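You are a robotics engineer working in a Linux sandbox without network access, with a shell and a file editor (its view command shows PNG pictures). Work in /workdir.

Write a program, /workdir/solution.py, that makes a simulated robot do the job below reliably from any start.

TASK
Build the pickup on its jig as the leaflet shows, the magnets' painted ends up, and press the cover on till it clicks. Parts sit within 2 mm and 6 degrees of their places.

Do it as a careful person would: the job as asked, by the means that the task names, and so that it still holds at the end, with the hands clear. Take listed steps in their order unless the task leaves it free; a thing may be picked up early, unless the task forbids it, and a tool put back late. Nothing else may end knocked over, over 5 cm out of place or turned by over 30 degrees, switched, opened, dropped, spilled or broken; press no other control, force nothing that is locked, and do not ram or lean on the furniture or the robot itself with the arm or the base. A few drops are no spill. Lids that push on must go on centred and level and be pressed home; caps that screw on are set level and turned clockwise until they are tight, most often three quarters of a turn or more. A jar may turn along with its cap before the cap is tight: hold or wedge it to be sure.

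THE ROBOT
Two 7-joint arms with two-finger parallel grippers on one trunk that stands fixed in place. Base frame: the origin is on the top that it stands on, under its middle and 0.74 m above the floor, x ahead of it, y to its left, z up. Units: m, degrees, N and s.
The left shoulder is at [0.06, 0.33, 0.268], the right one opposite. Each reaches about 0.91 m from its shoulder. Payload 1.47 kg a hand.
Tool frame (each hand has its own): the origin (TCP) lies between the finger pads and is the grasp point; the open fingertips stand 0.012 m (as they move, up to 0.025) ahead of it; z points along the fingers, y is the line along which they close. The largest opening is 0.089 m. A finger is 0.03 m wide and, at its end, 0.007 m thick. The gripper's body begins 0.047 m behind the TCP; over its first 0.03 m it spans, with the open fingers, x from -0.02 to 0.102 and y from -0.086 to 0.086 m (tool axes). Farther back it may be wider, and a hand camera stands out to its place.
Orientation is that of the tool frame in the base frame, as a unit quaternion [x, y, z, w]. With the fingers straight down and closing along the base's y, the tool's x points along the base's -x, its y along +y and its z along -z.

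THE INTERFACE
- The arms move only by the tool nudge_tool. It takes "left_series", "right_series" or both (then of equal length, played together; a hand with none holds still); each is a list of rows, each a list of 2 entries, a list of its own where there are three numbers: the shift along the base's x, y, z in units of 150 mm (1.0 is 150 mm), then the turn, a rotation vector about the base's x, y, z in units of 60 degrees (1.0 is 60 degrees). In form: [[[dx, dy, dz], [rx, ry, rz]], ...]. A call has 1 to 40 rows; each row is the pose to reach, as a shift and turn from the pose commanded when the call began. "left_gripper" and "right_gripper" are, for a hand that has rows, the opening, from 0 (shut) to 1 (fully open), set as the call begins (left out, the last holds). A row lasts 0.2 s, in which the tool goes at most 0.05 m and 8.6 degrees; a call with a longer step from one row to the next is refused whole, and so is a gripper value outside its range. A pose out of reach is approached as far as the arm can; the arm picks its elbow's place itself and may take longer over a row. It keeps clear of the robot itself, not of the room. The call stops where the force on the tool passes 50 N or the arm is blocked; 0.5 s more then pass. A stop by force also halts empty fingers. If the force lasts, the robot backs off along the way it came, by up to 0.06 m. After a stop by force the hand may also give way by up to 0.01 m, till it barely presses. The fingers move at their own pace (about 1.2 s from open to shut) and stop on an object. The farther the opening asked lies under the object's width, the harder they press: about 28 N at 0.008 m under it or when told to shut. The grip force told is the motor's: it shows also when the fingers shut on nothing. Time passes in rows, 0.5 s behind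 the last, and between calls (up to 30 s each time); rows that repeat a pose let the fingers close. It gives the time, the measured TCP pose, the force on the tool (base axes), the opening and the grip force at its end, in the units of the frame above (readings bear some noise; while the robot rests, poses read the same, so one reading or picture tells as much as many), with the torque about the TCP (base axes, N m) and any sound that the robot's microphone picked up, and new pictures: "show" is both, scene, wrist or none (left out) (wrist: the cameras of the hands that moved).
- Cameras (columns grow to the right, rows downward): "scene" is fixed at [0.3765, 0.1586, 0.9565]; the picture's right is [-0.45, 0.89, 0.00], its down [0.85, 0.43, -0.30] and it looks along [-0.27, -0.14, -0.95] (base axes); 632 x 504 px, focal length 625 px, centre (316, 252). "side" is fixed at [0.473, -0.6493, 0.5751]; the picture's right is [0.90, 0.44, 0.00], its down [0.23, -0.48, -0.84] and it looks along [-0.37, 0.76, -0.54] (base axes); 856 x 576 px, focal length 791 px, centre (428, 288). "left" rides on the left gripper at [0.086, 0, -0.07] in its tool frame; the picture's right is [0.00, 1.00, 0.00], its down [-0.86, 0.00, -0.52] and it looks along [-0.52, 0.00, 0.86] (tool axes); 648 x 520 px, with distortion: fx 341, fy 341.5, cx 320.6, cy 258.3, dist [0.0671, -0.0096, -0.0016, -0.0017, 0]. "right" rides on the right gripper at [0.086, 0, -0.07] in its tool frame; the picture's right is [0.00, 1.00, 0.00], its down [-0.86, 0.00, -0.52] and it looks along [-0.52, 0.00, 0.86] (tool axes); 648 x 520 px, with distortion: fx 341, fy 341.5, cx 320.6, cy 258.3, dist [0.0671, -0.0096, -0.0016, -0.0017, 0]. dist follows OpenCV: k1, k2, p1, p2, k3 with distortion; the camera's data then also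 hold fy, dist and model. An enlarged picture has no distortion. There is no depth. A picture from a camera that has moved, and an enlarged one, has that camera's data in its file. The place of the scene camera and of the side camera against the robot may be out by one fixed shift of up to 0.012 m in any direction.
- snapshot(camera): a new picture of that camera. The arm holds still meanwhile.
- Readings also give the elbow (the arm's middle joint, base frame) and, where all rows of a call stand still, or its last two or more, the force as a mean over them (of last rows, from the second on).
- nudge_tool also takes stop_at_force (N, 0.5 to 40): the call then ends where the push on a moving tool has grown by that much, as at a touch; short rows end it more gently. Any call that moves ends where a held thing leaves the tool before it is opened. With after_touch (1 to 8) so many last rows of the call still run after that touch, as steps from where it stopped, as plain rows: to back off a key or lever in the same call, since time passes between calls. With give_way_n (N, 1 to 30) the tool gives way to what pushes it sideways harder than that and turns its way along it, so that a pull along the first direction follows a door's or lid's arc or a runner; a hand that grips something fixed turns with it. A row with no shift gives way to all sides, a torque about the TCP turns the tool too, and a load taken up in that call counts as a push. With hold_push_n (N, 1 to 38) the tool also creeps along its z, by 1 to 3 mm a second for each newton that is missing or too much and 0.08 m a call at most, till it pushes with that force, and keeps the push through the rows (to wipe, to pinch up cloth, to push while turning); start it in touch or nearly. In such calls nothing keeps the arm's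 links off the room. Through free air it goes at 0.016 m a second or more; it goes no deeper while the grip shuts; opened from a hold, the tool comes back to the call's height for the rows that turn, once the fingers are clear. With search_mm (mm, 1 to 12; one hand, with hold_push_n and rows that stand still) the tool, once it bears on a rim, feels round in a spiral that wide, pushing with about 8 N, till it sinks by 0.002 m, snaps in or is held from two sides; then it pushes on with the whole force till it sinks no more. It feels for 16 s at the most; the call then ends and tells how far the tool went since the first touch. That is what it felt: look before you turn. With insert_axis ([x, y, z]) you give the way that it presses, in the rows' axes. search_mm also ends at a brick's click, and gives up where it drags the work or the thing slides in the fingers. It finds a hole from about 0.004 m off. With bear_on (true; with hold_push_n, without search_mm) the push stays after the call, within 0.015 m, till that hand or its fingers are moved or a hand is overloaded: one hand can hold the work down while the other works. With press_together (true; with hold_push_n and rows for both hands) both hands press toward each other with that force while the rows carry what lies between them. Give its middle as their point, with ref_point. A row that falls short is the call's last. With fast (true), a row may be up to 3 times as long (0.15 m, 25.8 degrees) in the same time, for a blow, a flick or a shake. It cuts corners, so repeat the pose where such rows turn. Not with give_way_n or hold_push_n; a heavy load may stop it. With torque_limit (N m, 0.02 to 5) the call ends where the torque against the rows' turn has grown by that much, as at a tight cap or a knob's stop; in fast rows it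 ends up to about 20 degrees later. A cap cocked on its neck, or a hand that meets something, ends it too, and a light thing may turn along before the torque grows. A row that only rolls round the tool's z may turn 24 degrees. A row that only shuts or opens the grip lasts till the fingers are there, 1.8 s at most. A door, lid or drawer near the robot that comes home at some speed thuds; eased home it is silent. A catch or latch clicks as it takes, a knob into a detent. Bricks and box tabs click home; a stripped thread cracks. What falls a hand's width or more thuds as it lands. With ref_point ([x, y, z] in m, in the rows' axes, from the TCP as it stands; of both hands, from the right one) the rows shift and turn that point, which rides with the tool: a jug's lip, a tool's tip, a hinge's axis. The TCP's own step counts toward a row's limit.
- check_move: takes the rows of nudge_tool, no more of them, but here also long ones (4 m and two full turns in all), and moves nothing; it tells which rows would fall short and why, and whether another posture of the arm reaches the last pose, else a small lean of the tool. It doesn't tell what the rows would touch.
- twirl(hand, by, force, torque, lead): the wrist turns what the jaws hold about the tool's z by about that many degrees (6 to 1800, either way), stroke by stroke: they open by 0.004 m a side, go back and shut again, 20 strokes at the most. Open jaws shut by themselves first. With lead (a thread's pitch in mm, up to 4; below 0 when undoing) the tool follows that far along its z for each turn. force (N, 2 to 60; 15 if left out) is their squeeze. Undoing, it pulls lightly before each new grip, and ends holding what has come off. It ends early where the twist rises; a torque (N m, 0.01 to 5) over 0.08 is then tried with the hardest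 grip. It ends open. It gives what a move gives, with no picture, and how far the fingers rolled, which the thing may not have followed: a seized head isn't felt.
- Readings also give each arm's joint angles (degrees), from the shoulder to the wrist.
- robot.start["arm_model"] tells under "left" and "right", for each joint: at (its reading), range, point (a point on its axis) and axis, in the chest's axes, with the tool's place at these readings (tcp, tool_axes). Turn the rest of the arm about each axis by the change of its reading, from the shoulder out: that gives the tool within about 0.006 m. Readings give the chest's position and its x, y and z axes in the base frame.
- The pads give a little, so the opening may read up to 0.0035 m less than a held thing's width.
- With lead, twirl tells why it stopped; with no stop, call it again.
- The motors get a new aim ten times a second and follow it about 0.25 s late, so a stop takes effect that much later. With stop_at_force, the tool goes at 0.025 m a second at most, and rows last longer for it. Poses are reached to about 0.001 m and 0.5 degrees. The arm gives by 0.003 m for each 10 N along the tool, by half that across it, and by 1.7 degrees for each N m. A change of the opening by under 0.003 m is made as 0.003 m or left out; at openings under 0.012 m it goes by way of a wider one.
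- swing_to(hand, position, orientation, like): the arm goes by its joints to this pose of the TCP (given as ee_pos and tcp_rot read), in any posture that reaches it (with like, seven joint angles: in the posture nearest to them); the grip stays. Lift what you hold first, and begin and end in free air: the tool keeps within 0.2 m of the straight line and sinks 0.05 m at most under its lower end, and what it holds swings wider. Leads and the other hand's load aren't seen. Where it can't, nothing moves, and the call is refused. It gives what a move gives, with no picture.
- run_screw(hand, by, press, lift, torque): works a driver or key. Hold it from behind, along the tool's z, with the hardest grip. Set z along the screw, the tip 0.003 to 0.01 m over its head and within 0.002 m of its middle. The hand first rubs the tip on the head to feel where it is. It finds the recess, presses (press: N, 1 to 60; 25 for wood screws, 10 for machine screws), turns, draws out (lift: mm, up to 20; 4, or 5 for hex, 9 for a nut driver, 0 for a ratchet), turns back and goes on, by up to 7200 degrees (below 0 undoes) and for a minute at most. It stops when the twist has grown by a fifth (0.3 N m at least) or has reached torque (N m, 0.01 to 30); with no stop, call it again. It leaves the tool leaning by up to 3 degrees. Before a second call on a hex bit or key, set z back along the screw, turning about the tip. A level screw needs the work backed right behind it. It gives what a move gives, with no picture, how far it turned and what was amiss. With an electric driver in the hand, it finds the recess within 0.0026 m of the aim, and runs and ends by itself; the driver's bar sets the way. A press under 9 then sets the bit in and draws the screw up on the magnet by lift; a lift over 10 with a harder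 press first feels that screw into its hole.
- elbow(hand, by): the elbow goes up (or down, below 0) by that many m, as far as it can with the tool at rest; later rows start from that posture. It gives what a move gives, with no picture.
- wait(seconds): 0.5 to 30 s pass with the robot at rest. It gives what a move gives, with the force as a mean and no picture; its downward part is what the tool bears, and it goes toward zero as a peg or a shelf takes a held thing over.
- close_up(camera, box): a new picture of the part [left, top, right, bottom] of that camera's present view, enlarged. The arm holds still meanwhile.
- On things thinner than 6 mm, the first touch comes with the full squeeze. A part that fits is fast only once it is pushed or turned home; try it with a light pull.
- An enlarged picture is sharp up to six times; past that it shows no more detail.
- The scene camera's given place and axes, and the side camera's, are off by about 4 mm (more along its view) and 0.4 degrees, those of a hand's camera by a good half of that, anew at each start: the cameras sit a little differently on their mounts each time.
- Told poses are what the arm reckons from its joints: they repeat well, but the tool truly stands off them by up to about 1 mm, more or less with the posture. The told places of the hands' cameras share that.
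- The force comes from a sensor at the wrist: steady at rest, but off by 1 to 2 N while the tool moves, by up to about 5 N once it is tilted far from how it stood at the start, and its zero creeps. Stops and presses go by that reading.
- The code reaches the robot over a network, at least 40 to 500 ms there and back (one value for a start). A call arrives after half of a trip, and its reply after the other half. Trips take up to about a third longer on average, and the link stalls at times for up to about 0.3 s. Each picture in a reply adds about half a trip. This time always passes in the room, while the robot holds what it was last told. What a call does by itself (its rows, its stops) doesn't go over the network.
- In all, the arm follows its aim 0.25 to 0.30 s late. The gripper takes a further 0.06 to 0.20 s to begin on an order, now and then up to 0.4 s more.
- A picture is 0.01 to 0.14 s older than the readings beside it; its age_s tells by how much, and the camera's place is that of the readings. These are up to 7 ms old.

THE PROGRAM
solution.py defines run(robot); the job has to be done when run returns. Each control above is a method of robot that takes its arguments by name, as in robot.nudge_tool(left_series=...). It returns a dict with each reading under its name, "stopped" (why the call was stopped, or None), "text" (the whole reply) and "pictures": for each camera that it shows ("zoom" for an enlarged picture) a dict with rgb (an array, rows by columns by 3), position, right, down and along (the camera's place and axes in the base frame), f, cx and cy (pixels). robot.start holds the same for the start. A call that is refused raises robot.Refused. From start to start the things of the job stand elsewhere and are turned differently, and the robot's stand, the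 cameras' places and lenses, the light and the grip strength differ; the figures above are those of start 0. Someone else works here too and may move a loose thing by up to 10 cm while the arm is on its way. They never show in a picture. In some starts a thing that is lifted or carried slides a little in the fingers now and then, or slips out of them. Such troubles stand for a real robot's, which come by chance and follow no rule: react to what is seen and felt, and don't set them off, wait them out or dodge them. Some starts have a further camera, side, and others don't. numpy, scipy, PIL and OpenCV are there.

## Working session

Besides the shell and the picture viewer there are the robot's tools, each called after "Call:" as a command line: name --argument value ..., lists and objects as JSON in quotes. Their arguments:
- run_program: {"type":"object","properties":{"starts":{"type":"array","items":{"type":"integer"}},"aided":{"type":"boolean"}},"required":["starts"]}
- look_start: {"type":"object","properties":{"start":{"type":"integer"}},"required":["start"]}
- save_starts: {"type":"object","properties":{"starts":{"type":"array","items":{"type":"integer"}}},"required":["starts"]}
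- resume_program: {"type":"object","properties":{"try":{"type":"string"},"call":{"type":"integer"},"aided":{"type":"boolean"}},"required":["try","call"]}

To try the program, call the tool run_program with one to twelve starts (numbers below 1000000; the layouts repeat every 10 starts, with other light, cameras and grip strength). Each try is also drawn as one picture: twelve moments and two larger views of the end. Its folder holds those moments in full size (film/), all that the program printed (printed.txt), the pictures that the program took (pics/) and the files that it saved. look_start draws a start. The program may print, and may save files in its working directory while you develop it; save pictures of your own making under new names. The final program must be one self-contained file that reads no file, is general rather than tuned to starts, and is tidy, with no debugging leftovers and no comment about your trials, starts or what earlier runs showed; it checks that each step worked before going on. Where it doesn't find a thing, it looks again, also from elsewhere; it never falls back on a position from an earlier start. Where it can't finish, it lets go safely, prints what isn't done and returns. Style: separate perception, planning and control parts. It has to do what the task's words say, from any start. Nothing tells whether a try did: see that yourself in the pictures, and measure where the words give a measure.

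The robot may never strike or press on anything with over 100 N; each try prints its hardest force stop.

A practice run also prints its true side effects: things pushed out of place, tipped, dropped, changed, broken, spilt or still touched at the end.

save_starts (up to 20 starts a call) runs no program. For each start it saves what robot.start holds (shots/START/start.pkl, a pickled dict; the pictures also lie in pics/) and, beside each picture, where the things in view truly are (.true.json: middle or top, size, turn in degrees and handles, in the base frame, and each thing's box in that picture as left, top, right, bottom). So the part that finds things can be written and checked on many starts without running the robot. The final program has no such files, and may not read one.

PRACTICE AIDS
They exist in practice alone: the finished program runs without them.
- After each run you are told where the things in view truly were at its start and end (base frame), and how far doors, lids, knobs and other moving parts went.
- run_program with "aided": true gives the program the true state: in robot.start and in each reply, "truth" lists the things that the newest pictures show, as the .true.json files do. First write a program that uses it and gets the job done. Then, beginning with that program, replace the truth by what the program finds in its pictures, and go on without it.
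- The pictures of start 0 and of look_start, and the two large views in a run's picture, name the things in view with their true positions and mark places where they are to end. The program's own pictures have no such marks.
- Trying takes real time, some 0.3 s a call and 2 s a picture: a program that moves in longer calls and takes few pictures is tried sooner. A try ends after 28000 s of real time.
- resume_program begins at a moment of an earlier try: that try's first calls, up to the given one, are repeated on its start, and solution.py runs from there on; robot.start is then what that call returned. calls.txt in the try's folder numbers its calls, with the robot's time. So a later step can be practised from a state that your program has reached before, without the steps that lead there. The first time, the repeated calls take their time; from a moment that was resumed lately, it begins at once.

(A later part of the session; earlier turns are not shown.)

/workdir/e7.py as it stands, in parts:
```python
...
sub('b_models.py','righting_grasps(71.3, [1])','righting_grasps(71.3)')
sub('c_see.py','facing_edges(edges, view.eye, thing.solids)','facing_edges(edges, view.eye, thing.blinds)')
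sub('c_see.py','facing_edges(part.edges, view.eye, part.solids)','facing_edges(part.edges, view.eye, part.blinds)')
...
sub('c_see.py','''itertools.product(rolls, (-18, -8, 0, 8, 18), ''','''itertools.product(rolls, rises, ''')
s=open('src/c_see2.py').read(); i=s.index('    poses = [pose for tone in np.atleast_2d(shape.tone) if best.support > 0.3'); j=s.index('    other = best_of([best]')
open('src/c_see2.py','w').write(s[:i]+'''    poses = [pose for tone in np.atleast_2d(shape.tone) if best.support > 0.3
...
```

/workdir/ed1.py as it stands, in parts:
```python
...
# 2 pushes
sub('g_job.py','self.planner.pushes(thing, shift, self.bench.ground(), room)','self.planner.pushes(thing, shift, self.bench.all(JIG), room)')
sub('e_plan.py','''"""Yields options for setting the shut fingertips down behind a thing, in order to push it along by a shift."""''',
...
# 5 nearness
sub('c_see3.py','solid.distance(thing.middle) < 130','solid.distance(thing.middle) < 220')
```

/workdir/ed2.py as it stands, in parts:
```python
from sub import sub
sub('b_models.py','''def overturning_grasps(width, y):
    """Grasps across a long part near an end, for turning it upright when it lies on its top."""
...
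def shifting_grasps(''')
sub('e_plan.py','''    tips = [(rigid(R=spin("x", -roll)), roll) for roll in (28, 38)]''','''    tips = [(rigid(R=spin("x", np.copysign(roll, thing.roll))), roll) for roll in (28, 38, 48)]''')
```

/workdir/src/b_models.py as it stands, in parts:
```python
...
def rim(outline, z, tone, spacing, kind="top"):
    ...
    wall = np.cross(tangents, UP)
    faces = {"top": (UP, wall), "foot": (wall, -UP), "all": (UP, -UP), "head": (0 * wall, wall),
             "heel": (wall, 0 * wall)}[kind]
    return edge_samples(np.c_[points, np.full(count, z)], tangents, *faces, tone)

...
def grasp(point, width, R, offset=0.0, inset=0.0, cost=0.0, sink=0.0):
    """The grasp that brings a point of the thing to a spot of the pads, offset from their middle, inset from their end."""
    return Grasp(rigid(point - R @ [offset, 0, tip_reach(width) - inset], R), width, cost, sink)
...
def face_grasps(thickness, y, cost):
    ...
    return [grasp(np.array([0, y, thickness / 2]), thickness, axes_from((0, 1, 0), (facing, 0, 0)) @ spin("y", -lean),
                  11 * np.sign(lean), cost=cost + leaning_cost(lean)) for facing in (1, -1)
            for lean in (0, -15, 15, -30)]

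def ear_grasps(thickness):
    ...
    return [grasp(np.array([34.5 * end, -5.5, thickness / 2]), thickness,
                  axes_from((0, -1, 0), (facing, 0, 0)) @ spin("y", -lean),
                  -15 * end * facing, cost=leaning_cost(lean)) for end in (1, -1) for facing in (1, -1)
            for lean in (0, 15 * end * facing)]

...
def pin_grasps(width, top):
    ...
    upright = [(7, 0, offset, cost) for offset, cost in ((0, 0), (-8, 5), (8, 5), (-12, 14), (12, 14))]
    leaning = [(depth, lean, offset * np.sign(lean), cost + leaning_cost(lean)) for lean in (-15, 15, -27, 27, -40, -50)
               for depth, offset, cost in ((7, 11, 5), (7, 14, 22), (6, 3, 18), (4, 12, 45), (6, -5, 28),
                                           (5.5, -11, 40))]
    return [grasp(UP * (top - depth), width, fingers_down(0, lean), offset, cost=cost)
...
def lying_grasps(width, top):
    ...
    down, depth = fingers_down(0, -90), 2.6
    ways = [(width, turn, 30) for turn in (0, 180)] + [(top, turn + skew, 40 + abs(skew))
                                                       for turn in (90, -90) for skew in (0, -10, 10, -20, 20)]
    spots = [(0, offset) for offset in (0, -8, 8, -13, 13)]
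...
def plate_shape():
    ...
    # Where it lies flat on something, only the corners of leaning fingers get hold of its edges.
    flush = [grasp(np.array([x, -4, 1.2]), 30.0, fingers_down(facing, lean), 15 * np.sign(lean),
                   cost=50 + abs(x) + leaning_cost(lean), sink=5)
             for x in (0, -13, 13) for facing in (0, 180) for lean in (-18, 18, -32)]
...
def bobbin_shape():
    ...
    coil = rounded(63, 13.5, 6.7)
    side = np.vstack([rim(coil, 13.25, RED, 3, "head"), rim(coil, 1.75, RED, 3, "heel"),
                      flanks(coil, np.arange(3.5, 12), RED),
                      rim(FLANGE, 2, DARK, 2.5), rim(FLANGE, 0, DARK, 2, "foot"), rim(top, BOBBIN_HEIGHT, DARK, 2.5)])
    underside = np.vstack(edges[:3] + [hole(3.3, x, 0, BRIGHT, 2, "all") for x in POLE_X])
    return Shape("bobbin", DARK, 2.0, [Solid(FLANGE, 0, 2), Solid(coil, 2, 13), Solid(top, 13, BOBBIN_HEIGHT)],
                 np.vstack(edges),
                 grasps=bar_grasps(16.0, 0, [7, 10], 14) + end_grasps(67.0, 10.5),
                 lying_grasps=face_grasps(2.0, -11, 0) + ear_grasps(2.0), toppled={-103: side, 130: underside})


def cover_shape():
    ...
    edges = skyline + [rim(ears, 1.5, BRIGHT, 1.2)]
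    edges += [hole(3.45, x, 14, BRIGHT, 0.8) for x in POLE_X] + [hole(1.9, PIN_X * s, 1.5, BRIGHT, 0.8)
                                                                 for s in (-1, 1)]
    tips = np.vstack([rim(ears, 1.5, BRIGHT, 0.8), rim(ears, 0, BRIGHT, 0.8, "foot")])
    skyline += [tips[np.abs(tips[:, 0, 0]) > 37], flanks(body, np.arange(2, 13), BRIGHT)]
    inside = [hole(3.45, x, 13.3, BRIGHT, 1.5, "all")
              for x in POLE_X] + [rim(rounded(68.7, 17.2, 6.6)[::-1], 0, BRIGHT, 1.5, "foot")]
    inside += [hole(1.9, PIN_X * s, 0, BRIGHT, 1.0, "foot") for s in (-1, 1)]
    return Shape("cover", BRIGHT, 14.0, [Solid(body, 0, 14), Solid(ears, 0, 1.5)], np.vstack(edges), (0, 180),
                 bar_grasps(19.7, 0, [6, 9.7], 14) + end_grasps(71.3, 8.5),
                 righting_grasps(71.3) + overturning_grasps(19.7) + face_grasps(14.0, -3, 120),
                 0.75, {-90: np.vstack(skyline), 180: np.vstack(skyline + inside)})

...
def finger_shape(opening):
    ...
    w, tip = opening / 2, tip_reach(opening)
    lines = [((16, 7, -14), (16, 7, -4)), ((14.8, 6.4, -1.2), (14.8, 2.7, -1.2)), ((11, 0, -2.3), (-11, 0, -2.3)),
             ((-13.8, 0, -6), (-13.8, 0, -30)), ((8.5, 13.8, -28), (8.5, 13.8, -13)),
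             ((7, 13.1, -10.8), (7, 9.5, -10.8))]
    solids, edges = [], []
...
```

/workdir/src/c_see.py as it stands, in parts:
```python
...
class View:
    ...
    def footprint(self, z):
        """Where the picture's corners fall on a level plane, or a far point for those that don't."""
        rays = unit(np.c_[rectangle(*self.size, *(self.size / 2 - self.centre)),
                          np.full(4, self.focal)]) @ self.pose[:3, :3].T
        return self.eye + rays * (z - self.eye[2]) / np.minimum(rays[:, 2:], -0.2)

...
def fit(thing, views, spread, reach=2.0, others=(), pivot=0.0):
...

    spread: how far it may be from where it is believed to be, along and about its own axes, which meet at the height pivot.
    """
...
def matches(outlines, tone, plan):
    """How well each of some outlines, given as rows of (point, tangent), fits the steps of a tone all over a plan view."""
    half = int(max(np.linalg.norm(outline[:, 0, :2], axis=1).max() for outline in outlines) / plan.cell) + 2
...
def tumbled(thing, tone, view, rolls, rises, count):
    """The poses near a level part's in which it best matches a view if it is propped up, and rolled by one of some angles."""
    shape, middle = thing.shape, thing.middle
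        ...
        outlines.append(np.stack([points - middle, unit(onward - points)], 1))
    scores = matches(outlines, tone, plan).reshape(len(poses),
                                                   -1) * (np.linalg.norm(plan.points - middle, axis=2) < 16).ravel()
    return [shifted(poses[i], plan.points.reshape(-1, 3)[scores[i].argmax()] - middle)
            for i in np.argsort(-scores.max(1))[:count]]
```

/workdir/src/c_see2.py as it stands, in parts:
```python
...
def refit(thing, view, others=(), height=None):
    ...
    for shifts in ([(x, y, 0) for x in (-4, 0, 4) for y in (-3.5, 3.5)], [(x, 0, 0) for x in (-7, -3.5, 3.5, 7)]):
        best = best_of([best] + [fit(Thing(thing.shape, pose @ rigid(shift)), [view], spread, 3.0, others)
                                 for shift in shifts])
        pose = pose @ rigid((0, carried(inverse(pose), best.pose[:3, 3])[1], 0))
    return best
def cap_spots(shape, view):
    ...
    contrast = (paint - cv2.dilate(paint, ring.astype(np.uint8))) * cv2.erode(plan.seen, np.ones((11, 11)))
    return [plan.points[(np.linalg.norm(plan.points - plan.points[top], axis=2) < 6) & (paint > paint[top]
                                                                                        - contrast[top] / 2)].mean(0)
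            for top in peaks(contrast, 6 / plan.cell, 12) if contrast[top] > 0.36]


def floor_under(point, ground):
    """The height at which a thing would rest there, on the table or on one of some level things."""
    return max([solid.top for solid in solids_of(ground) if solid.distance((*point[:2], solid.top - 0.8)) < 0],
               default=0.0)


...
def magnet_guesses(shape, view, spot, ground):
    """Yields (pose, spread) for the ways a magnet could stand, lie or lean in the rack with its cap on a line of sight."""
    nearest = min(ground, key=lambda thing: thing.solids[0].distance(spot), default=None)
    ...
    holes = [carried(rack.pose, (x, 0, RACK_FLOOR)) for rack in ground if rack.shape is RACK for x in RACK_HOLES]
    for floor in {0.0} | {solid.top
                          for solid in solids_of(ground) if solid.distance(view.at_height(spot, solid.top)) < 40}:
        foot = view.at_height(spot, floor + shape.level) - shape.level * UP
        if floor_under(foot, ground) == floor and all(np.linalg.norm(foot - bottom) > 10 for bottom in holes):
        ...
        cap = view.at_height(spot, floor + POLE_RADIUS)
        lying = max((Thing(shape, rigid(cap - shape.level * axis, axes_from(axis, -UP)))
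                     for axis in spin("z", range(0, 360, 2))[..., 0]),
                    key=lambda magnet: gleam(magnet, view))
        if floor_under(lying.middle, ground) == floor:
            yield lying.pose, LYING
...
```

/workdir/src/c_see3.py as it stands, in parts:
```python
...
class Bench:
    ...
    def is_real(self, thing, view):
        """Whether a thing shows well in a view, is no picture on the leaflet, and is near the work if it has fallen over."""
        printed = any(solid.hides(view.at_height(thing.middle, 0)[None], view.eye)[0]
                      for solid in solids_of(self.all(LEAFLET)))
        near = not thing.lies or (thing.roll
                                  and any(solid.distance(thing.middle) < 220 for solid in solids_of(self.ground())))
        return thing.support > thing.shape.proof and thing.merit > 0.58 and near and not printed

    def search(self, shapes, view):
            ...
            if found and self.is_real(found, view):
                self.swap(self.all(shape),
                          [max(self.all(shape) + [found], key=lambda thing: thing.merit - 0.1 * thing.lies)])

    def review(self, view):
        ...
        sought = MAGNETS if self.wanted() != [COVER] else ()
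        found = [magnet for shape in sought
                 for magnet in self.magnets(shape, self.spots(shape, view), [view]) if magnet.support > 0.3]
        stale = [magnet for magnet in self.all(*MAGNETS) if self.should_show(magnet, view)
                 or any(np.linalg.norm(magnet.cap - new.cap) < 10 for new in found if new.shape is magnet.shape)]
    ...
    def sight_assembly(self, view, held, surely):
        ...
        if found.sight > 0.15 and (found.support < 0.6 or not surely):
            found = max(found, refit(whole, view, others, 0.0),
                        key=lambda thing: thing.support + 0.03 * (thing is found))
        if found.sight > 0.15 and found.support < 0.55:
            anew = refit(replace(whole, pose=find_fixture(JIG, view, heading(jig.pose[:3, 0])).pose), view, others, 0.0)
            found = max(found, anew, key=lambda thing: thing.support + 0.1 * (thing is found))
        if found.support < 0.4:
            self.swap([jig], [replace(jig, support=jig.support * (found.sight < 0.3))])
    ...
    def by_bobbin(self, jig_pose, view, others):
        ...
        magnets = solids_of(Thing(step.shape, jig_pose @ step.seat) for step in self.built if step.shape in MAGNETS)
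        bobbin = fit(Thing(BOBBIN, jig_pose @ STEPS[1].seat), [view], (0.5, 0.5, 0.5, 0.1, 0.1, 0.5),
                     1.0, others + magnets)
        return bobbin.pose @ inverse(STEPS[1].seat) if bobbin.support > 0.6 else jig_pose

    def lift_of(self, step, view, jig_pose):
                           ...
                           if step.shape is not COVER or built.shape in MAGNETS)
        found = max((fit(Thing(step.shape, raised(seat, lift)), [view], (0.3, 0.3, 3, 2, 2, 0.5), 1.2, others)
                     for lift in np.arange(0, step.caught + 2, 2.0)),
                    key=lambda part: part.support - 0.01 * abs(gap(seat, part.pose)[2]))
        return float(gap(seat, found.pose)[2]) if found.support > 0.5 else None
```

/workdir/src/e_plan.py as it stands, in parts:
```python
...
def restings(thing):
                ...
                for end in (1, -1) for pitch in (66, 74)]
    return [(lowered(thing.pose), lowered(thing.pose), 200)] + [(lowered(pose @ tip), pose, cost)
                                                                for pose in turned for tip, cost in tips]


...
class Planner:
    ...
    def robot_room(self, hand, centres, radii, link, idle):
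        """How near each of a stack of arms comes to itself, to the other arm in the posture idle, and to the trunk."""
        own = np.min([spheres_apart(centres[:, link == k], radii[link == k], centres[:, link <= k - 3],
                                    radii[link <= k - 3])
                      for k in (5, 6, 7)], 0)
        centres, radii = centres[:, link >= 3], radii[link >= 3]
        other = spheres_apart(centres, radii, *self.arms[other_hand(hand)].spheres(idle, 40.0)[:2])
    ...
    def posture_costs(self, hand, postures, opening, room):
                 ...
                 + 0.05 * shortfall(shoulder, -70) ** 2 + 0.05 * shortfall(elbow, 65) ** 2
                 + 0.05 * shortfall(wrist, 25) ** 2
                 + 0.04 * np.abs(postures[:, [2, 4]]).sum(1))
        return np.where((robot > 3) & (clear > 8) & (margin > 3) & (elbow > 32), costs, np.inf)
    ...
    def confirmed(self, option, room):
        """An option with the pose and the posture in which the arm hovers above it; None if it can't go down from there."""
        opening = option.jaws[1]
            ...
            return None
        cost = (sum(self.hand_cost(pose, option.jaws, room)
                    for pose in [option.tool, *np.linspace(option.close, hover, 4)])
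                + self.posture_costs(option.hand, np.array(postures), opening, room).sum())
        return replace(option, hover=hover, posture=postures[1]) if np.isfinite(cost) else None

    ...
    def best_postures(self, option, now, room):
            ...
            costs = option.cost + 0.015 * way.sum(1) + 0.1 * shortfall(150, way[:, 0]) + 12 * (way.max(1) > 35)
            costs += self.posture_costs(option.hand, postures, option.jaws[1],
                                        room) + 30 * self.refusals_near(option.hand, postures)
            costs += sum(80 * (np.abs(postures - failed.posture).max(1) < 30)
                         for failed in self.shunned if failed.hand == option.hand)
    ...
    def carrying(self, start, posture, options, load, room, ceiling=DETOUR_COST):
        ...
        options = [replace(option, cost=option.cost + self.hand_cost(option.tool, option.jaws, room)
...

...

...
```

```bash
cd /workdir && rm -rf src_pre_tidy && cp -r src src_pre_tidy && cat > tidy1.py <<'EOF'
from sub import sub
M='b_models.py'
sub(M,'''    faces = {"top": (UP, wall), "foot": (wall, -UP), "all": (UP, -UP), "head": (0 * wall, wall),
             "heel": (wall, 0 * wall)}[kind]
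''','''    faces = {"top": (UP, wall), "foot": (wall, -UP), "all": (UP, -UP),
             "head": (0 * wall, wall), "heel": (wall, 0 * wall)}[kind]
''')
sub(M,'''"""The grasp that brings a point of the thing to a spot of the pads, offset from their middle, inset from their end."""''',
 '''"""The grasp that brings a point of the thing to a spot of the pads: offset from their middle, inset from their end.
    """'''.replace('''The grasp that brings a point of the thing to a spot of the pads: offset from their middle, inset from their end.
    ''','The grasp with a point of the thing on a spot of the pads, offset from their middle and inset from their end.'))
sub(M,'''                  11 * np.sign(lean), cost=cost + leaning_cost(lean)) for facing in (1, -1)
            for lean in (0, -15, 15, -30)]''','''                  11 * np.sign(lean), cost=cost + leaning_cost(lean))
            for facing in (1, -1) for lean in (0, -15, 15, -30)]''')
sub(M,'''                  axes_from((0, -1, 0), (facing, 0, 0)) @ spin("y", -lean),
                  -15 * end * facing, cost=leaning_cost(lean)) for end in (1, -1) for facing in (1, -1)
            for lean in (0, 15 * end * facing)]''','''                  axes_from((0, -1, 0), (facing, 0, 0)) @ spin("y", -lean), -15 * end * facing, cost=leaning_cost(lean))
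            for end in (1, -1) for facing in (1, -1) for lean in (0, 15 * end * facing)]''')
sub(M,'''    leaning = [(depth, lean, offset * np.sign(lean), cost + leaning_cost(lean)) for lean in (-15, 15, -27, 27, -40, -50)
               for depth, offset, cost in ((7, 11, 5), (7, 14, 22), (6, 3, 18), (4, 12, 45), (6, -5, 28),
                                           (5.5, -11, 40))]''','''    spots = (7, 11, 5), (7, 14, 22), (6, 3, 18), (4, 12, 45), (6, -5, 28), (5.5, -11, 40)
    leaning = [(depth, lean, offset * np.sign(lean), cost + leaning_cost(lean))
               for lean in (-15, 15, -27, 27, -40, -50) for depth, offset, cost in spots]''')
sub(M,'''    ways = [(width, turn, 30) for turn in (0, 180)] + [(top, turn + skew, 40 + abs(skew))
                                                       for turn in (90, -90) for skew in (0, -10, 10, -20, 20)]''','''    ways = [(width, turn, 30) for turn in (0, 180)]
    ways += [(top, turn + skew, 40 + abs(skew)) for turn in (90, -90) for skew in (0, -10, 10, -20, 20)]''')
sub(M,'''    side = np.vstack([rim(coil, 13.25, RED, 3, "head"), rim(coil, 1.75, RED, 3, "heel"),
                      flanks(coil, np.arange(3.5, 12), RED),
                      rim(FLANGE, 2, DARK, 2.5), rim(FLANGE, 0, DARK, 2, "foot"), rim(top, BOBBIN_HEIGHT, DARK, 2.5)])
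    underside = np.vstack(edges[:3] + [hole(3.3, x, 0, BRIGHT, 2, "all") for x in POLE_X])
    return Shape("bobbin", DARK, 2.0, [Solid(FLANGE, 0, 2), Solid(coil, 2, 13), Solid(top, 13, BOBBIN_HEIGHT)],
                 np.vstack(edges),
                 grasps=bar_grasps(16.0, 0, [7, 10], 14) + end_grasps(67.0, 10.5),
                 lying_grasps=face_grasps(2.0, -11, 0) + ear_grasps(2.0), toppled={-103: side, 130: underside})
''','''    side = [rim(coil, 13.25, RED, 3, "head"), rim(coil, 1.75, RED, 3, "heel"), flanks(coil, np.arange(3.5, 12), RED),
            rim(FLANGE, 2, DARK, 2.5), rim(FLANGE, 0, DARK, 2, "foot"), rim(top, BOBBIN_HEIGHT, DARK, 2.5)]
    underside = edges[:3] + [hole(3.3, x, 0, BRIGHT, 2, "all") for x in POLE_X]
    solids = [Solid(FLANGE, 0, 2), Solid(coil, 2, 13), Solid(top, 13, BOBBIN_HEIGHT)]
    return Shape("bobbin", DARK, 2.0, solids, np.vstack(edges),
                 grasps=bar_grasps(16.0, 0, [7, 10], 14) + end_grasps(67.0, 10.5),
                 lying_grasps=face_grasps(2.0, -11, 0) + ear_grasps(2.0),
                 toppled={-103: np.vstack(side), 130: np.vstack(underside)})
''')
sub(M,'''    edges += [hole(3.45, x, 14, BRIGHT, 0.8) for x in POLE_X] + [hole(1.9, PIN_X * s, 1.5, BRIGHT, 0.8)
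                                                                 for s in (-1, 1)]''','''    edges += [hole(3.45, x, 14, BRIGHT, 0.8) for x in POLE_X]
    edges += [hole(1.9, PIN_X * s, 1.5, BRIGHT, 0.8) for s in (-1, 1)]''')
sub(M,'''    inside = [hole(3.45, x, 13.3, BRIGHT, 1.5, "all")
              for x in POLE_X] + [rim(rounded(68.7, 17.2, 6.6)[::-1], 0, BRIGHT, 1.5, "foot")]''','''    inside = [hole(3.45, x, 13.3, BRIGHT, 1.5, "all") for x in POLE_X]
    inside += [rim(rounded(68.7, 17.2, 6.6)[::-1], 0, BRIGHT, 1.5, "foot")]''')
sub(M,'''                 bar_grasps(19.7, 0, [6, 9.7], 14) + end_grasps(71.3, 8.5),
                 righting_grasps(71.3) + overturning_grasps(19.7) + face_grasps(14.0, -3, 120),
                 0.75, {-90: np.vstack(skyline), 180: np.vstack(skyline + inside)})''','''                 grasps=bar_grasps(19.7, 0, [6, 9.7], 14) + end_grasps(71.3, 8.5),
                 lying_grasps=righting_grasps(71.3) + overturning_grasps(19.7) + face_grasps(14.0, -3, 120),
                 proof=0.75, toppled={-90: np.vstack(skyline), 180: np.vstack(skyline + inside)})''')
sub(M,'''                  15 * np.sign(lean),
                  cost=abs(side) + 30''','''                  15 * np.sign(lean), cost=abs(side) + 30''')
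sub(M,'''    lines = [((16, 7, -14), (16, 7, -4)), ((14.8, 6.4, -1.2), (14.8, 2.7, -1.2)), ((11, 0, -2.3), (-11, 0, -2.3)),
             ((-13.8, 0, -6), (-13.8, 0, -30)), ((8.5, 13.8, -28), (8.5, 13.8, -13)),
             ((7, 13.1, -10.8), (7, 9.5, -10.8))]''','''    lines = [((16, 7, -14), (16, 7, -4)), ((14.8, 6.4, -1.2), (14.8, 2.7, -1.2)),
             ((11, 0, -2.3), (-11, 0, -2.3)), ((-13.8, 0, -6), (-13.8, 0, -30)),
             ((8.5, 13.8, -28), (8.5, 13.8, -13)), ((7, 13.1, -10.8), (7, 9.5, -10.8))]''')

S='c_see.py'
sub(S,'''        rays = unit(np.c_[rectangle(*self.size, *(self.size / 2 - self.centre)),
                          np.full(4, self.focal)]) @ self.pose[:3, :3].T
''','''        corners = rectangle(*self.size, *(self.size / 2 - self.centre))
        rays = unit(np.c_[corners, np.full(4, self.focal)]) @ self.pose[:3, :3].T
''')
sub(S,'spread: how far it may be from where it is believed to be, along and about its own axes, which meet at the height pivot.',
      'spread: how far off its believed pose it may be, along and about its own axes, which meet at the height pivot.')
sub(S,'"""How well each of some outlines, given as rows of (point, tangent), fits the steps of a tone all over a plan view."""',
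      '"""How well each of some outlines, as rows of (point, tangent), fits the steps of a tone all over a plan view."""')
sub(S,'''"""The poses near a level part's in which it best matches a view if it is propped up, and rolled by one of some angles."""''',
      '''"""The poses near a level part's in which it best matches a view, propped up and rolled by one of some angles."""''')
sub(S,'''    scores = matches(outlines, tone, plan).reshape(len(poses),
                                                   -1) * (np.linalg.norm(plan.points - middle, axis=2) < 16).ravel()
''','''    near = np.linalg.norm(plan.points - middle, axis=2) < 16
    scores = matches(outlines, tone, plan).reshape(len(poses), -1) * near.ravel()
''')

S='c_see2.py'
sub(S,'''        best = best_of([best] + [fit(Thing(thing.shape, pose @ rigid(shift)), [view], spread, 3.0, others)
                                 for shift in shifts])
''','''        starts = [Thing(thing.shape, pose @ rigid(shift)) for shift in shifts]
        best = best_of([best] + [fit(start, [view], spread, 3.0, others) for start in starts])
''')
sub(S,'''    return [plan.points[(np.linalg.norm(plan.points - plan.points[top], axis=2) < 6) & (paint > paint[top]
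                                                                                        - contrast[top] / 2)].mean(0)
            for top in peaks(contrast, 6 / plan.cell, 12) if contrast[top] > 0.36]
''','''
    def middle(top):
        near = np.linalg.norm(plan.points - plan.points[top], axis=2) < 6
        return plan.points[near & (paint > paint[top] - contrast[top] / 2)].mean(0)

    return [middle(top) for top in peaks(contrast, 6 / plan.cell, 12) if contrast[top] > 0.36]
''')
sub(S,'''    return max([solid.top for solid in solids_of(ground) if solid.distance((*point[:2], solid.top - 0.8)) < 0],
               default=0.0)
''','''    tops = [solid.top for solid in solids_of(ground) if solid.distance((*point[:2], solid.top - 0.8)) < 0]
    return max(tops, default=0.0)
''')
sub(S,'"""Yields (pose, spread) for the ways a magnet could stand, lie or lean in the rack with its cap on a line of sight."""',
      '"""Yields (pose, spread) for the ways a magnet could stand, lie or lean with its cap on a line of sight."""')
sub(S,'''    for floor in {0.0} | {solid.top
                          for solid in solids_of(ground) if solid.distance(view.at_height(spot, solid.top)) < 40}:
''','''    tops = {solid.top for solid in solids_of(ground) if solid.distance(view.at_height(spot, solid.top)) < 40}
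    for floor in {0.0} | tops:
''')
sub(S,'''        lying = max((Thing(shape, rigid(cap - shape.level * axis, axes_from(axis, -UP)))
                     for axis in spin("z", range(0, 360, 2))[..., 0]),
                    key=lambda magnet: gleam(magnet, view))
''','''        axes = spin("z", range(0, 360, 2))[..., 0]
        lying = max((Thing(shape, rigid(cap - shape.level * axis, axes_from(axis, -UP))) for axis in axes),
                    key=lambda magnet: gleam(magnet, view))
''')

S='c_see3.py'
sub(S,'''        """Whether a thing shows well in a view, is no picture on the leaflet, and is near the work if it has fallen over."""
        printed = any(solid.hides(view.at_height(thing.middle, 0)[None], view.eye)[0]
                      for solid in solids_of(self.all(LEAFLET)))
        near = not thing.lies or (thing.roll
                                  and any(solid.distance(thing.middle) < 220 for solid in solids_of(self.ground())))
        return thing.support > thing.shape.proof and thing.merit > 0.58 and near and not printed
''','''        """Whether a thing shows well, is no picture on the leaflet, and is near the work if it has fallen over."""
        foot = view.at_height(thing.middle, 0)
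        printed = any(solid.hides(foot[None], view.eye)[0] for solid in solids_of(self.all(LEAFLET)))
        near = any(solid.distance(thing.middle) < 220 for solid in solids_of(self.ground()))
        likely = not thing.lies or (thing.roll and near)
        return thing.support > thing.shape.proof and thing.merit > 0.58 and likely and not printed
''')
sub(S,'''                self.swap(self.all(shape),
                          [max(self.all(shape) + [found], key=lambda thing: thing.merit - 0.1 * thing.lies)])
''','''                best = max(self.all(shape) + [found], key=lambda thing: thing.merit - 0.1 * thing.lies)
                self.swap(self.all(shape), [best])
''')
sub(S,'''        found = [magnet for shape in sought
                 for magnet in self.magnets(shape, self.spots(shape, view), [view]) if magnet.support > 0.3]
''','''        found = [magnet for shape in sought for magnet in self.magnets(shape, self.spots(shape, view), [view])
                 if magnet.support > 0.3]
''')
sub(S,'''            found = max(found, refit(whole, view, others, 0.0),
                        key=lambda thing: thing.support + 0.03 * (thing is found))
''','''            again = refit(whole, view, others, 0.0)
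            found = again if again.support > found.support + 0.03 else found
''')
sub(S,'''            found = max(found, anew, key=lambda thing: thing.support + 0.1 * (thing is found))
''','''            found = anew if anew.support > found.support + 0.1 else found
''')
sub(S,'''        bobbin = fit(Thing(BOBBIN, jig_pose @ STEPS[1].seat), [view], (0.5, 0.5, 0.5, 0.1, 0.1, 0.5),
                     1.0, others + magnets)
''','''        seated = Thing(BOBBIN, jig_pose @ STEPS[1].seat)
        bobbin = fit(seated, [view], (0.5, 0.5, 0.5, 0.1, 0.1, 0.5), 1.0, others + magnets)
''')
sub(S,'''        found = max((fit(Thing(step.shape, raised(seat, lift)), [view], (0.3, 0.3, 3, 2, 2, 0.5), 1.2, others)
                     for lift in np.arange(0, step.caught + 2, 2.0)),
                    key=lambda part: part.support - 0.01 * abs(gap(seat, part.pose)[2]))
''','''        starts = [Thing(step.shape, raised(seat, lift)) for lift in np.arange(0, step.caught + 2, 2.0)]
        found = max((fit(start, [view], (0.3, 0.3, 3, 2, 2, 0.5), 1.2, others) for start in starts),
                    key=lambda part: part.support - 0.01 * abs(gap(seat, part.pose)[2]))
''')

P='e_plan.py'
sub(P,'''    return [(lowered(thing.pose), lowered(thing.pose), 200)] + [(lowered(pose @ tip), pose, cost)
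                                                                for pose in turned for tip, cost in tips]
''','''    as_it_lies = lowered(thing.pose)
    return [(as_it_lies, as_it_lies, 200)] + [(lowered(pose @ tip), pose, cost) for pose in turned for tip, cost in tips]
'''.replace('as_it_lies','unturned'))
sub(P,'''        own = np.min([spheres_apart(centres[:, link == k], radii[link == k], centres[:, link <= k - 3],
                                    radii[link <= k - 3])
                      for k in (5, 6, 7)], 0)
''','''        pairs = [(link == k, link <= k - 3) for k in (5, 6, 7)]
        own = np.min([spheres_apart(centres[:, a], radii[a], centres[:, b], radii[b]) for a, b in pairs], 0)
''')
sub(P,'''                 + 0.05 * shortfall(wrist, 25) ** 2
                 + 0.04 * np.abs''','''                 + 0.05 * shortfall(wrist, 25) ** 2 + 0.04 * np.abs''')
sub(P,'''"""An option with the pose and the posture in which the arm hovers above it; None if it can't go down from there."""''',
      '''"""An option with the pose and posture in which the arm hovers over it; None if it can't go down from there."""''')
sub(P,'''        cost = (sum(self.hand_cost(pose, option.jaws, room)
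                    for pose in [option.tool, *np.linspace(option.close, hover, 4)])
                + self.posture_costs(option.hand, np.array(postures), opening, room).sum())
''','''        poses = [option.tool, *np.linspace(option.close, hover, 4)]
        cost = sum(self.hand_cost(pose, option.jaws, room) for pose in poses)
        cost += self.posture_costs(option.hand, np.array(postures), opening, room).sum()
''')
sub(P,'''            costs += self.posture_costs(option.hand, postures, option.jaws[1],
                                        room) + 30 * self.refusals_near(option.hand, postures)
''','''            costs += self.posture_costs(option.hand, postures, option.jaws[1], room)
            costs += 30 * self.refusals_near(option.hand, postures)
''')
sub(P,'''        options = [replace(option, cost=option.cost + self.hand_cost(option.tool, option.jaws, room)
                           + 40 * self.failures_like(option)
                           + 0.05 * np.linalg.norm(gap(start, option.tool)[3:])) for option in options]
        best = Option(None, None, ceiling)
        for option in sorted(options, key=lambda option: option.cost)[:8]:
''','''        def costed(option):
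            cost = option.cost + self.hand_cost(option.tool, option.jaws, room) + 40 * self.failures_like(option)
            return replace(option, cost=cost + 0.05 * np.linalg.norm(gap(start, option.tool)[3:]))

        best = Option(None, None, ceiling)
        for option in sorted(map(costed, options), key=lambda option: option.cost)[:8]:
''')
sub(P,'''        cost = costs[-1] + 0.3 * costs.max() + 8 * shortfall(self.arms[option.hand].margin(np.array(postures)).min(),
                                                             10)
''','''        margin = self.arms[option.hand].margin(np.array(postures)).min()
        cost = costs[-1] + 0.3 * costs.max() + 8 * shortfall(margin, 10)
''')
sub(P,'''            tool, jaws = raised(release, 1) @ inverse(grip), (pick.jaws[0],
                                                              max(pick.jaws[1], 50 * (pick.thing.roll == 180)))
''','''            tool = raised(release, 1) @ inverse(grip)
            jaws = pick.jaws[0], max(pick.jaws[1], 50 * (pick.thing.roll == 180))
''')
sub(P,'''        for (release, rest, cost), distance, direction in itertools.product(restings(pick.thing),
                                                                            (30, 60, 90, 130, 170), range(0, 360, 30)):
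''','''        distances, directions = (30, 60, 90, 130, 170), range(0, 360, 30)
        for (release, rest, cost), distance, direction in itertools.product(restings(pick.thing), distances, directions):
'''.replace('''distances, directions = (30, 60, 90, 130, 170), range(0, 360, 30)
        for (release, rest, cost), distance, direction in itertools.product(restings(pick.thing), distances, directions):''','''places = itertools.product(restings(pick.thing), (30, 60, 90, 130, 170), range(0, 360, 30))
        for (release, rest, cost), distance, direction in places:'''))
sub(P,'''        spots = [(0, offset) for offset in (0, -10, 10)] + [(lean, 15 * np.sign(lean))
                                                            for lean in (-15, 15, -30, 30, -42, 42)]
        for turn, (lean, offset) in itertools.product((0, 90, 180, 270), spots):
            tool = grasp(np.r_[thing.middle[:2], floor + 1.5], 0.0, fingers_down(heading(ahead) + turn, lean),
                         offset).tool
''','''        spots = [(0, offset) for offset in (0, -10, 10)]
        spots += [(lean, 15 * np.sign(lean)) for lean in (-15, 15, -30, 30, -42, 42)]
        for turn, (lean, offset) in itertools.product((0, 90, 180, 270), spots):
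            R = fingers_down(heading(ahead) + turn, lean)
            tool = grasp(np.r_[thing.middle[:2], floor + 1.5], 0.0, R, offset).tool
''')
sub(P,'''        return np.column_stack([self.robot_room(hand, centres, radii, link, idle),
                                self.keep_off(self.arms[hand].on_tool(postures, guard[:, :3]), guard[:, 3]),
                                *[(solid.distance(centres[:, moving]) - radii[moving]).min(1)
                                  for solid in filter(is_tall, room)],
                                (centres[:, moving, 2] - radii[moving]).min(1) - TRAVEL_FLOOR])
''','''        tall = [(solid.distance(centres[:, moving]) - radii[moving]).min(1) for solid in filter(is_tall, room)]
        return np.column_stack([self.robot_room(hand, centres, radii, link, idle),
                                self.keep_off(self.arms[hand].on_tool(postures, guard[:, :3]), guard[:, 3]),
                                *tall, (centres[:, moving, 2] - radii[moving]).min(1) - TRAVEL_FLOOR])
''')
sub(P,'''                clear &= np.abs(postures - refused).max(1) >= min(15,
                                                                  0.7 * np.abs([start, goal] - refused).max(1).min())
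''','''                away = min(15, 0.7 * np.abs([start, goal] - refused).max(1).min())
                clear &= np.abs(postures - refused).max(1) >= away
''')

J='g_job.py'
sub(J,'''        except (Trouble, Impasse) as trouble:
            print(f"Stopped: {trouble}. Not done: {', '.join(step.name for step in STEPS if step not in self.bench.built)}.")
        for tidy in [self.set_aside] + [lambda hand=hand: self.park(hand) for hand in HANDS]:
''','''        except (Trouble, Impasse) as trouble:
            undone = ", ".join(step.name for step in STEPS if step not in self.bench.built)
            print(f"Stopped: {trouble}. Not done: {undone}.")
        finally:
            self.clear_away()

    def clear_away(self):
        """Sets down whatever is still held and takes both arms out of the way."""
        for tidy in [self.set_aside] + [lambda hand=hand: self.park(hand) for hand in HANDS]:
''')
sub(J,'''        return np.abs(posture
                      - option.posture).max() < 25 and np.linalg.norm(way[:2]) < 25 and np.linalg.norm(way[3:]) < 20
''','''        near = np.linalg.norm(way[:2]) < 25 and np.linalg.norm(way[3:]) < 20
        return near and np.abs(posture - option.posture).max() < 25
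''')
sub(J,'"""Brings the fingertips close over the best of some spots to press on; gives that option and the pose to command."""',
      '"""Brings the fingertips over the best of some spots to press on; gives that option and the pose to command."""')
sub(J,'''        seat, way_out = raised(self.bench.seated(step).pose,
                               step.caught), UP * (self.bench.clear_lift(step) - step.caught)
''','''        """The options for setting a step's part in, as a hand holds it."""
        seat = raised(self.bench.seated(step).pose, step.caught)
        way_out = UP * (self.bench.clear_lift(step) - step.caught)
''')
sub(J,'''                low = self.planner.carrying(option.close, option.posture, placings, load, room,
                                            min(cost, worth_while - option.cost + 15))
''','''                ceiling = min(cost, worth_while - option.cost + 15)
                low = self.planner.carrying(option.close, option.posture, placings, load, room, ceiling)
''')
sub(J,'''                return replace(low, hover=self.planner.hovering(low.close, low.jaws[1]),
                               posture=hands.posture(pick.hand))
''','''                hover = self.planner.hovering(low.close, low.jaws[1])
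                return replace(low, hover=hover, posture=hands.posture(pick.hand))
''')
sub(J,'''            if option := self.go_above_best(viewpoints(self.bench.seated(step).middle, 200, yaws,
                                                       self.eyes.mounts, 30)):
''','''            middle = self.bench.seated(step).middle
            if option := self.go_above_best(viewpoints(middle, 200, yaws, self.eyes.mounts, 30)):
''')
EOF
python3 tidy1.py && cat src/*.py > solution.py && python3 -c "import solution" && awk 'length > 120 {print FILENAME": "FNR": "length}' src/*.py; python3 -m pyflakes solution.py 2>&1 | head; cat src/a_geometry.py | sed -n 1,60p; cat mk.sh; wc -l solution.py
```

```text
python3.13: No module named pyflakes
"""Builds a single-coil pickup on its jig: base plate, bobbin, six pole magnets, cover.

Lengths are in millimetres and angles in degrees; poses are 4 x 4 matrices in the base frame.
The parts of this file: geometry, models of the things, perception, planning, control, the job.
"""
import contextlib
import heapq
import itertools
from dataclasses import dataclass, field, replace
from functools import cache

import cv2
import numpy as np
from scipy.spatial.transform import Rotation

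HANDS = ("left", "right")
UP = np.array([0.0, 0.0, 1.0])


class Trouble(Exception):
    """A step did not work out; the job may look again and try once more."""


class Impasse(Exception):
    """The job cannot go on."""


class Refusal(Trouble):
    """The robot would not make a move, or no way was found for it."""


# ======================================================================================
# Geometry
# ======================================================================================

def unit(v):
    v = np.asarray(v, float)
    return v / np.maximum(np.linalg.norm(v, axis=-1, keepdims=True), 1e-12)


def spin(axis, degrees):
    """Rotation matrices about the x, y or z axis, for one angle or an array of them."""
    a = np.radians(degrees)
    k = "xyz".index(axis)
    i, j = (k + 1) % 3, (k + 2) % 3
    R = np.zeros(np.shape(a) + (3, 3))
    R[..., k, k] = 1.0
    R[..., i, i] = R[..., j, j] = np.cos(a)
    R[..., j, i] = np.sin(a)
    R[..., i, j] = -np.sin(a)
    return R


def rigid(position=(0, 0, 0), R=None):
    T = np.eye(4)
    T[:3, 3] = position
    if R is not None:
        T[:3, :3] = R
    return T

cd /workdir; cat src/*.py dev_tail.py | sed "s/DROPRATE/${1:-0}/; s/DROPMODE/$2/" > solution.py; python3 -m pyflakes solution.py 2>/dev/null | head; python3 -c "import ast;ast.parse(open('solution.py').read())"
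2427 solution.py
```

```bash
cd /workdir && rm -rf src_056 && cp -r src src_056 && cp solution.py final_056.py && md5sum solution.py
```

```text
cafd863208c7d682c103526247a6cf75  solution.py
```

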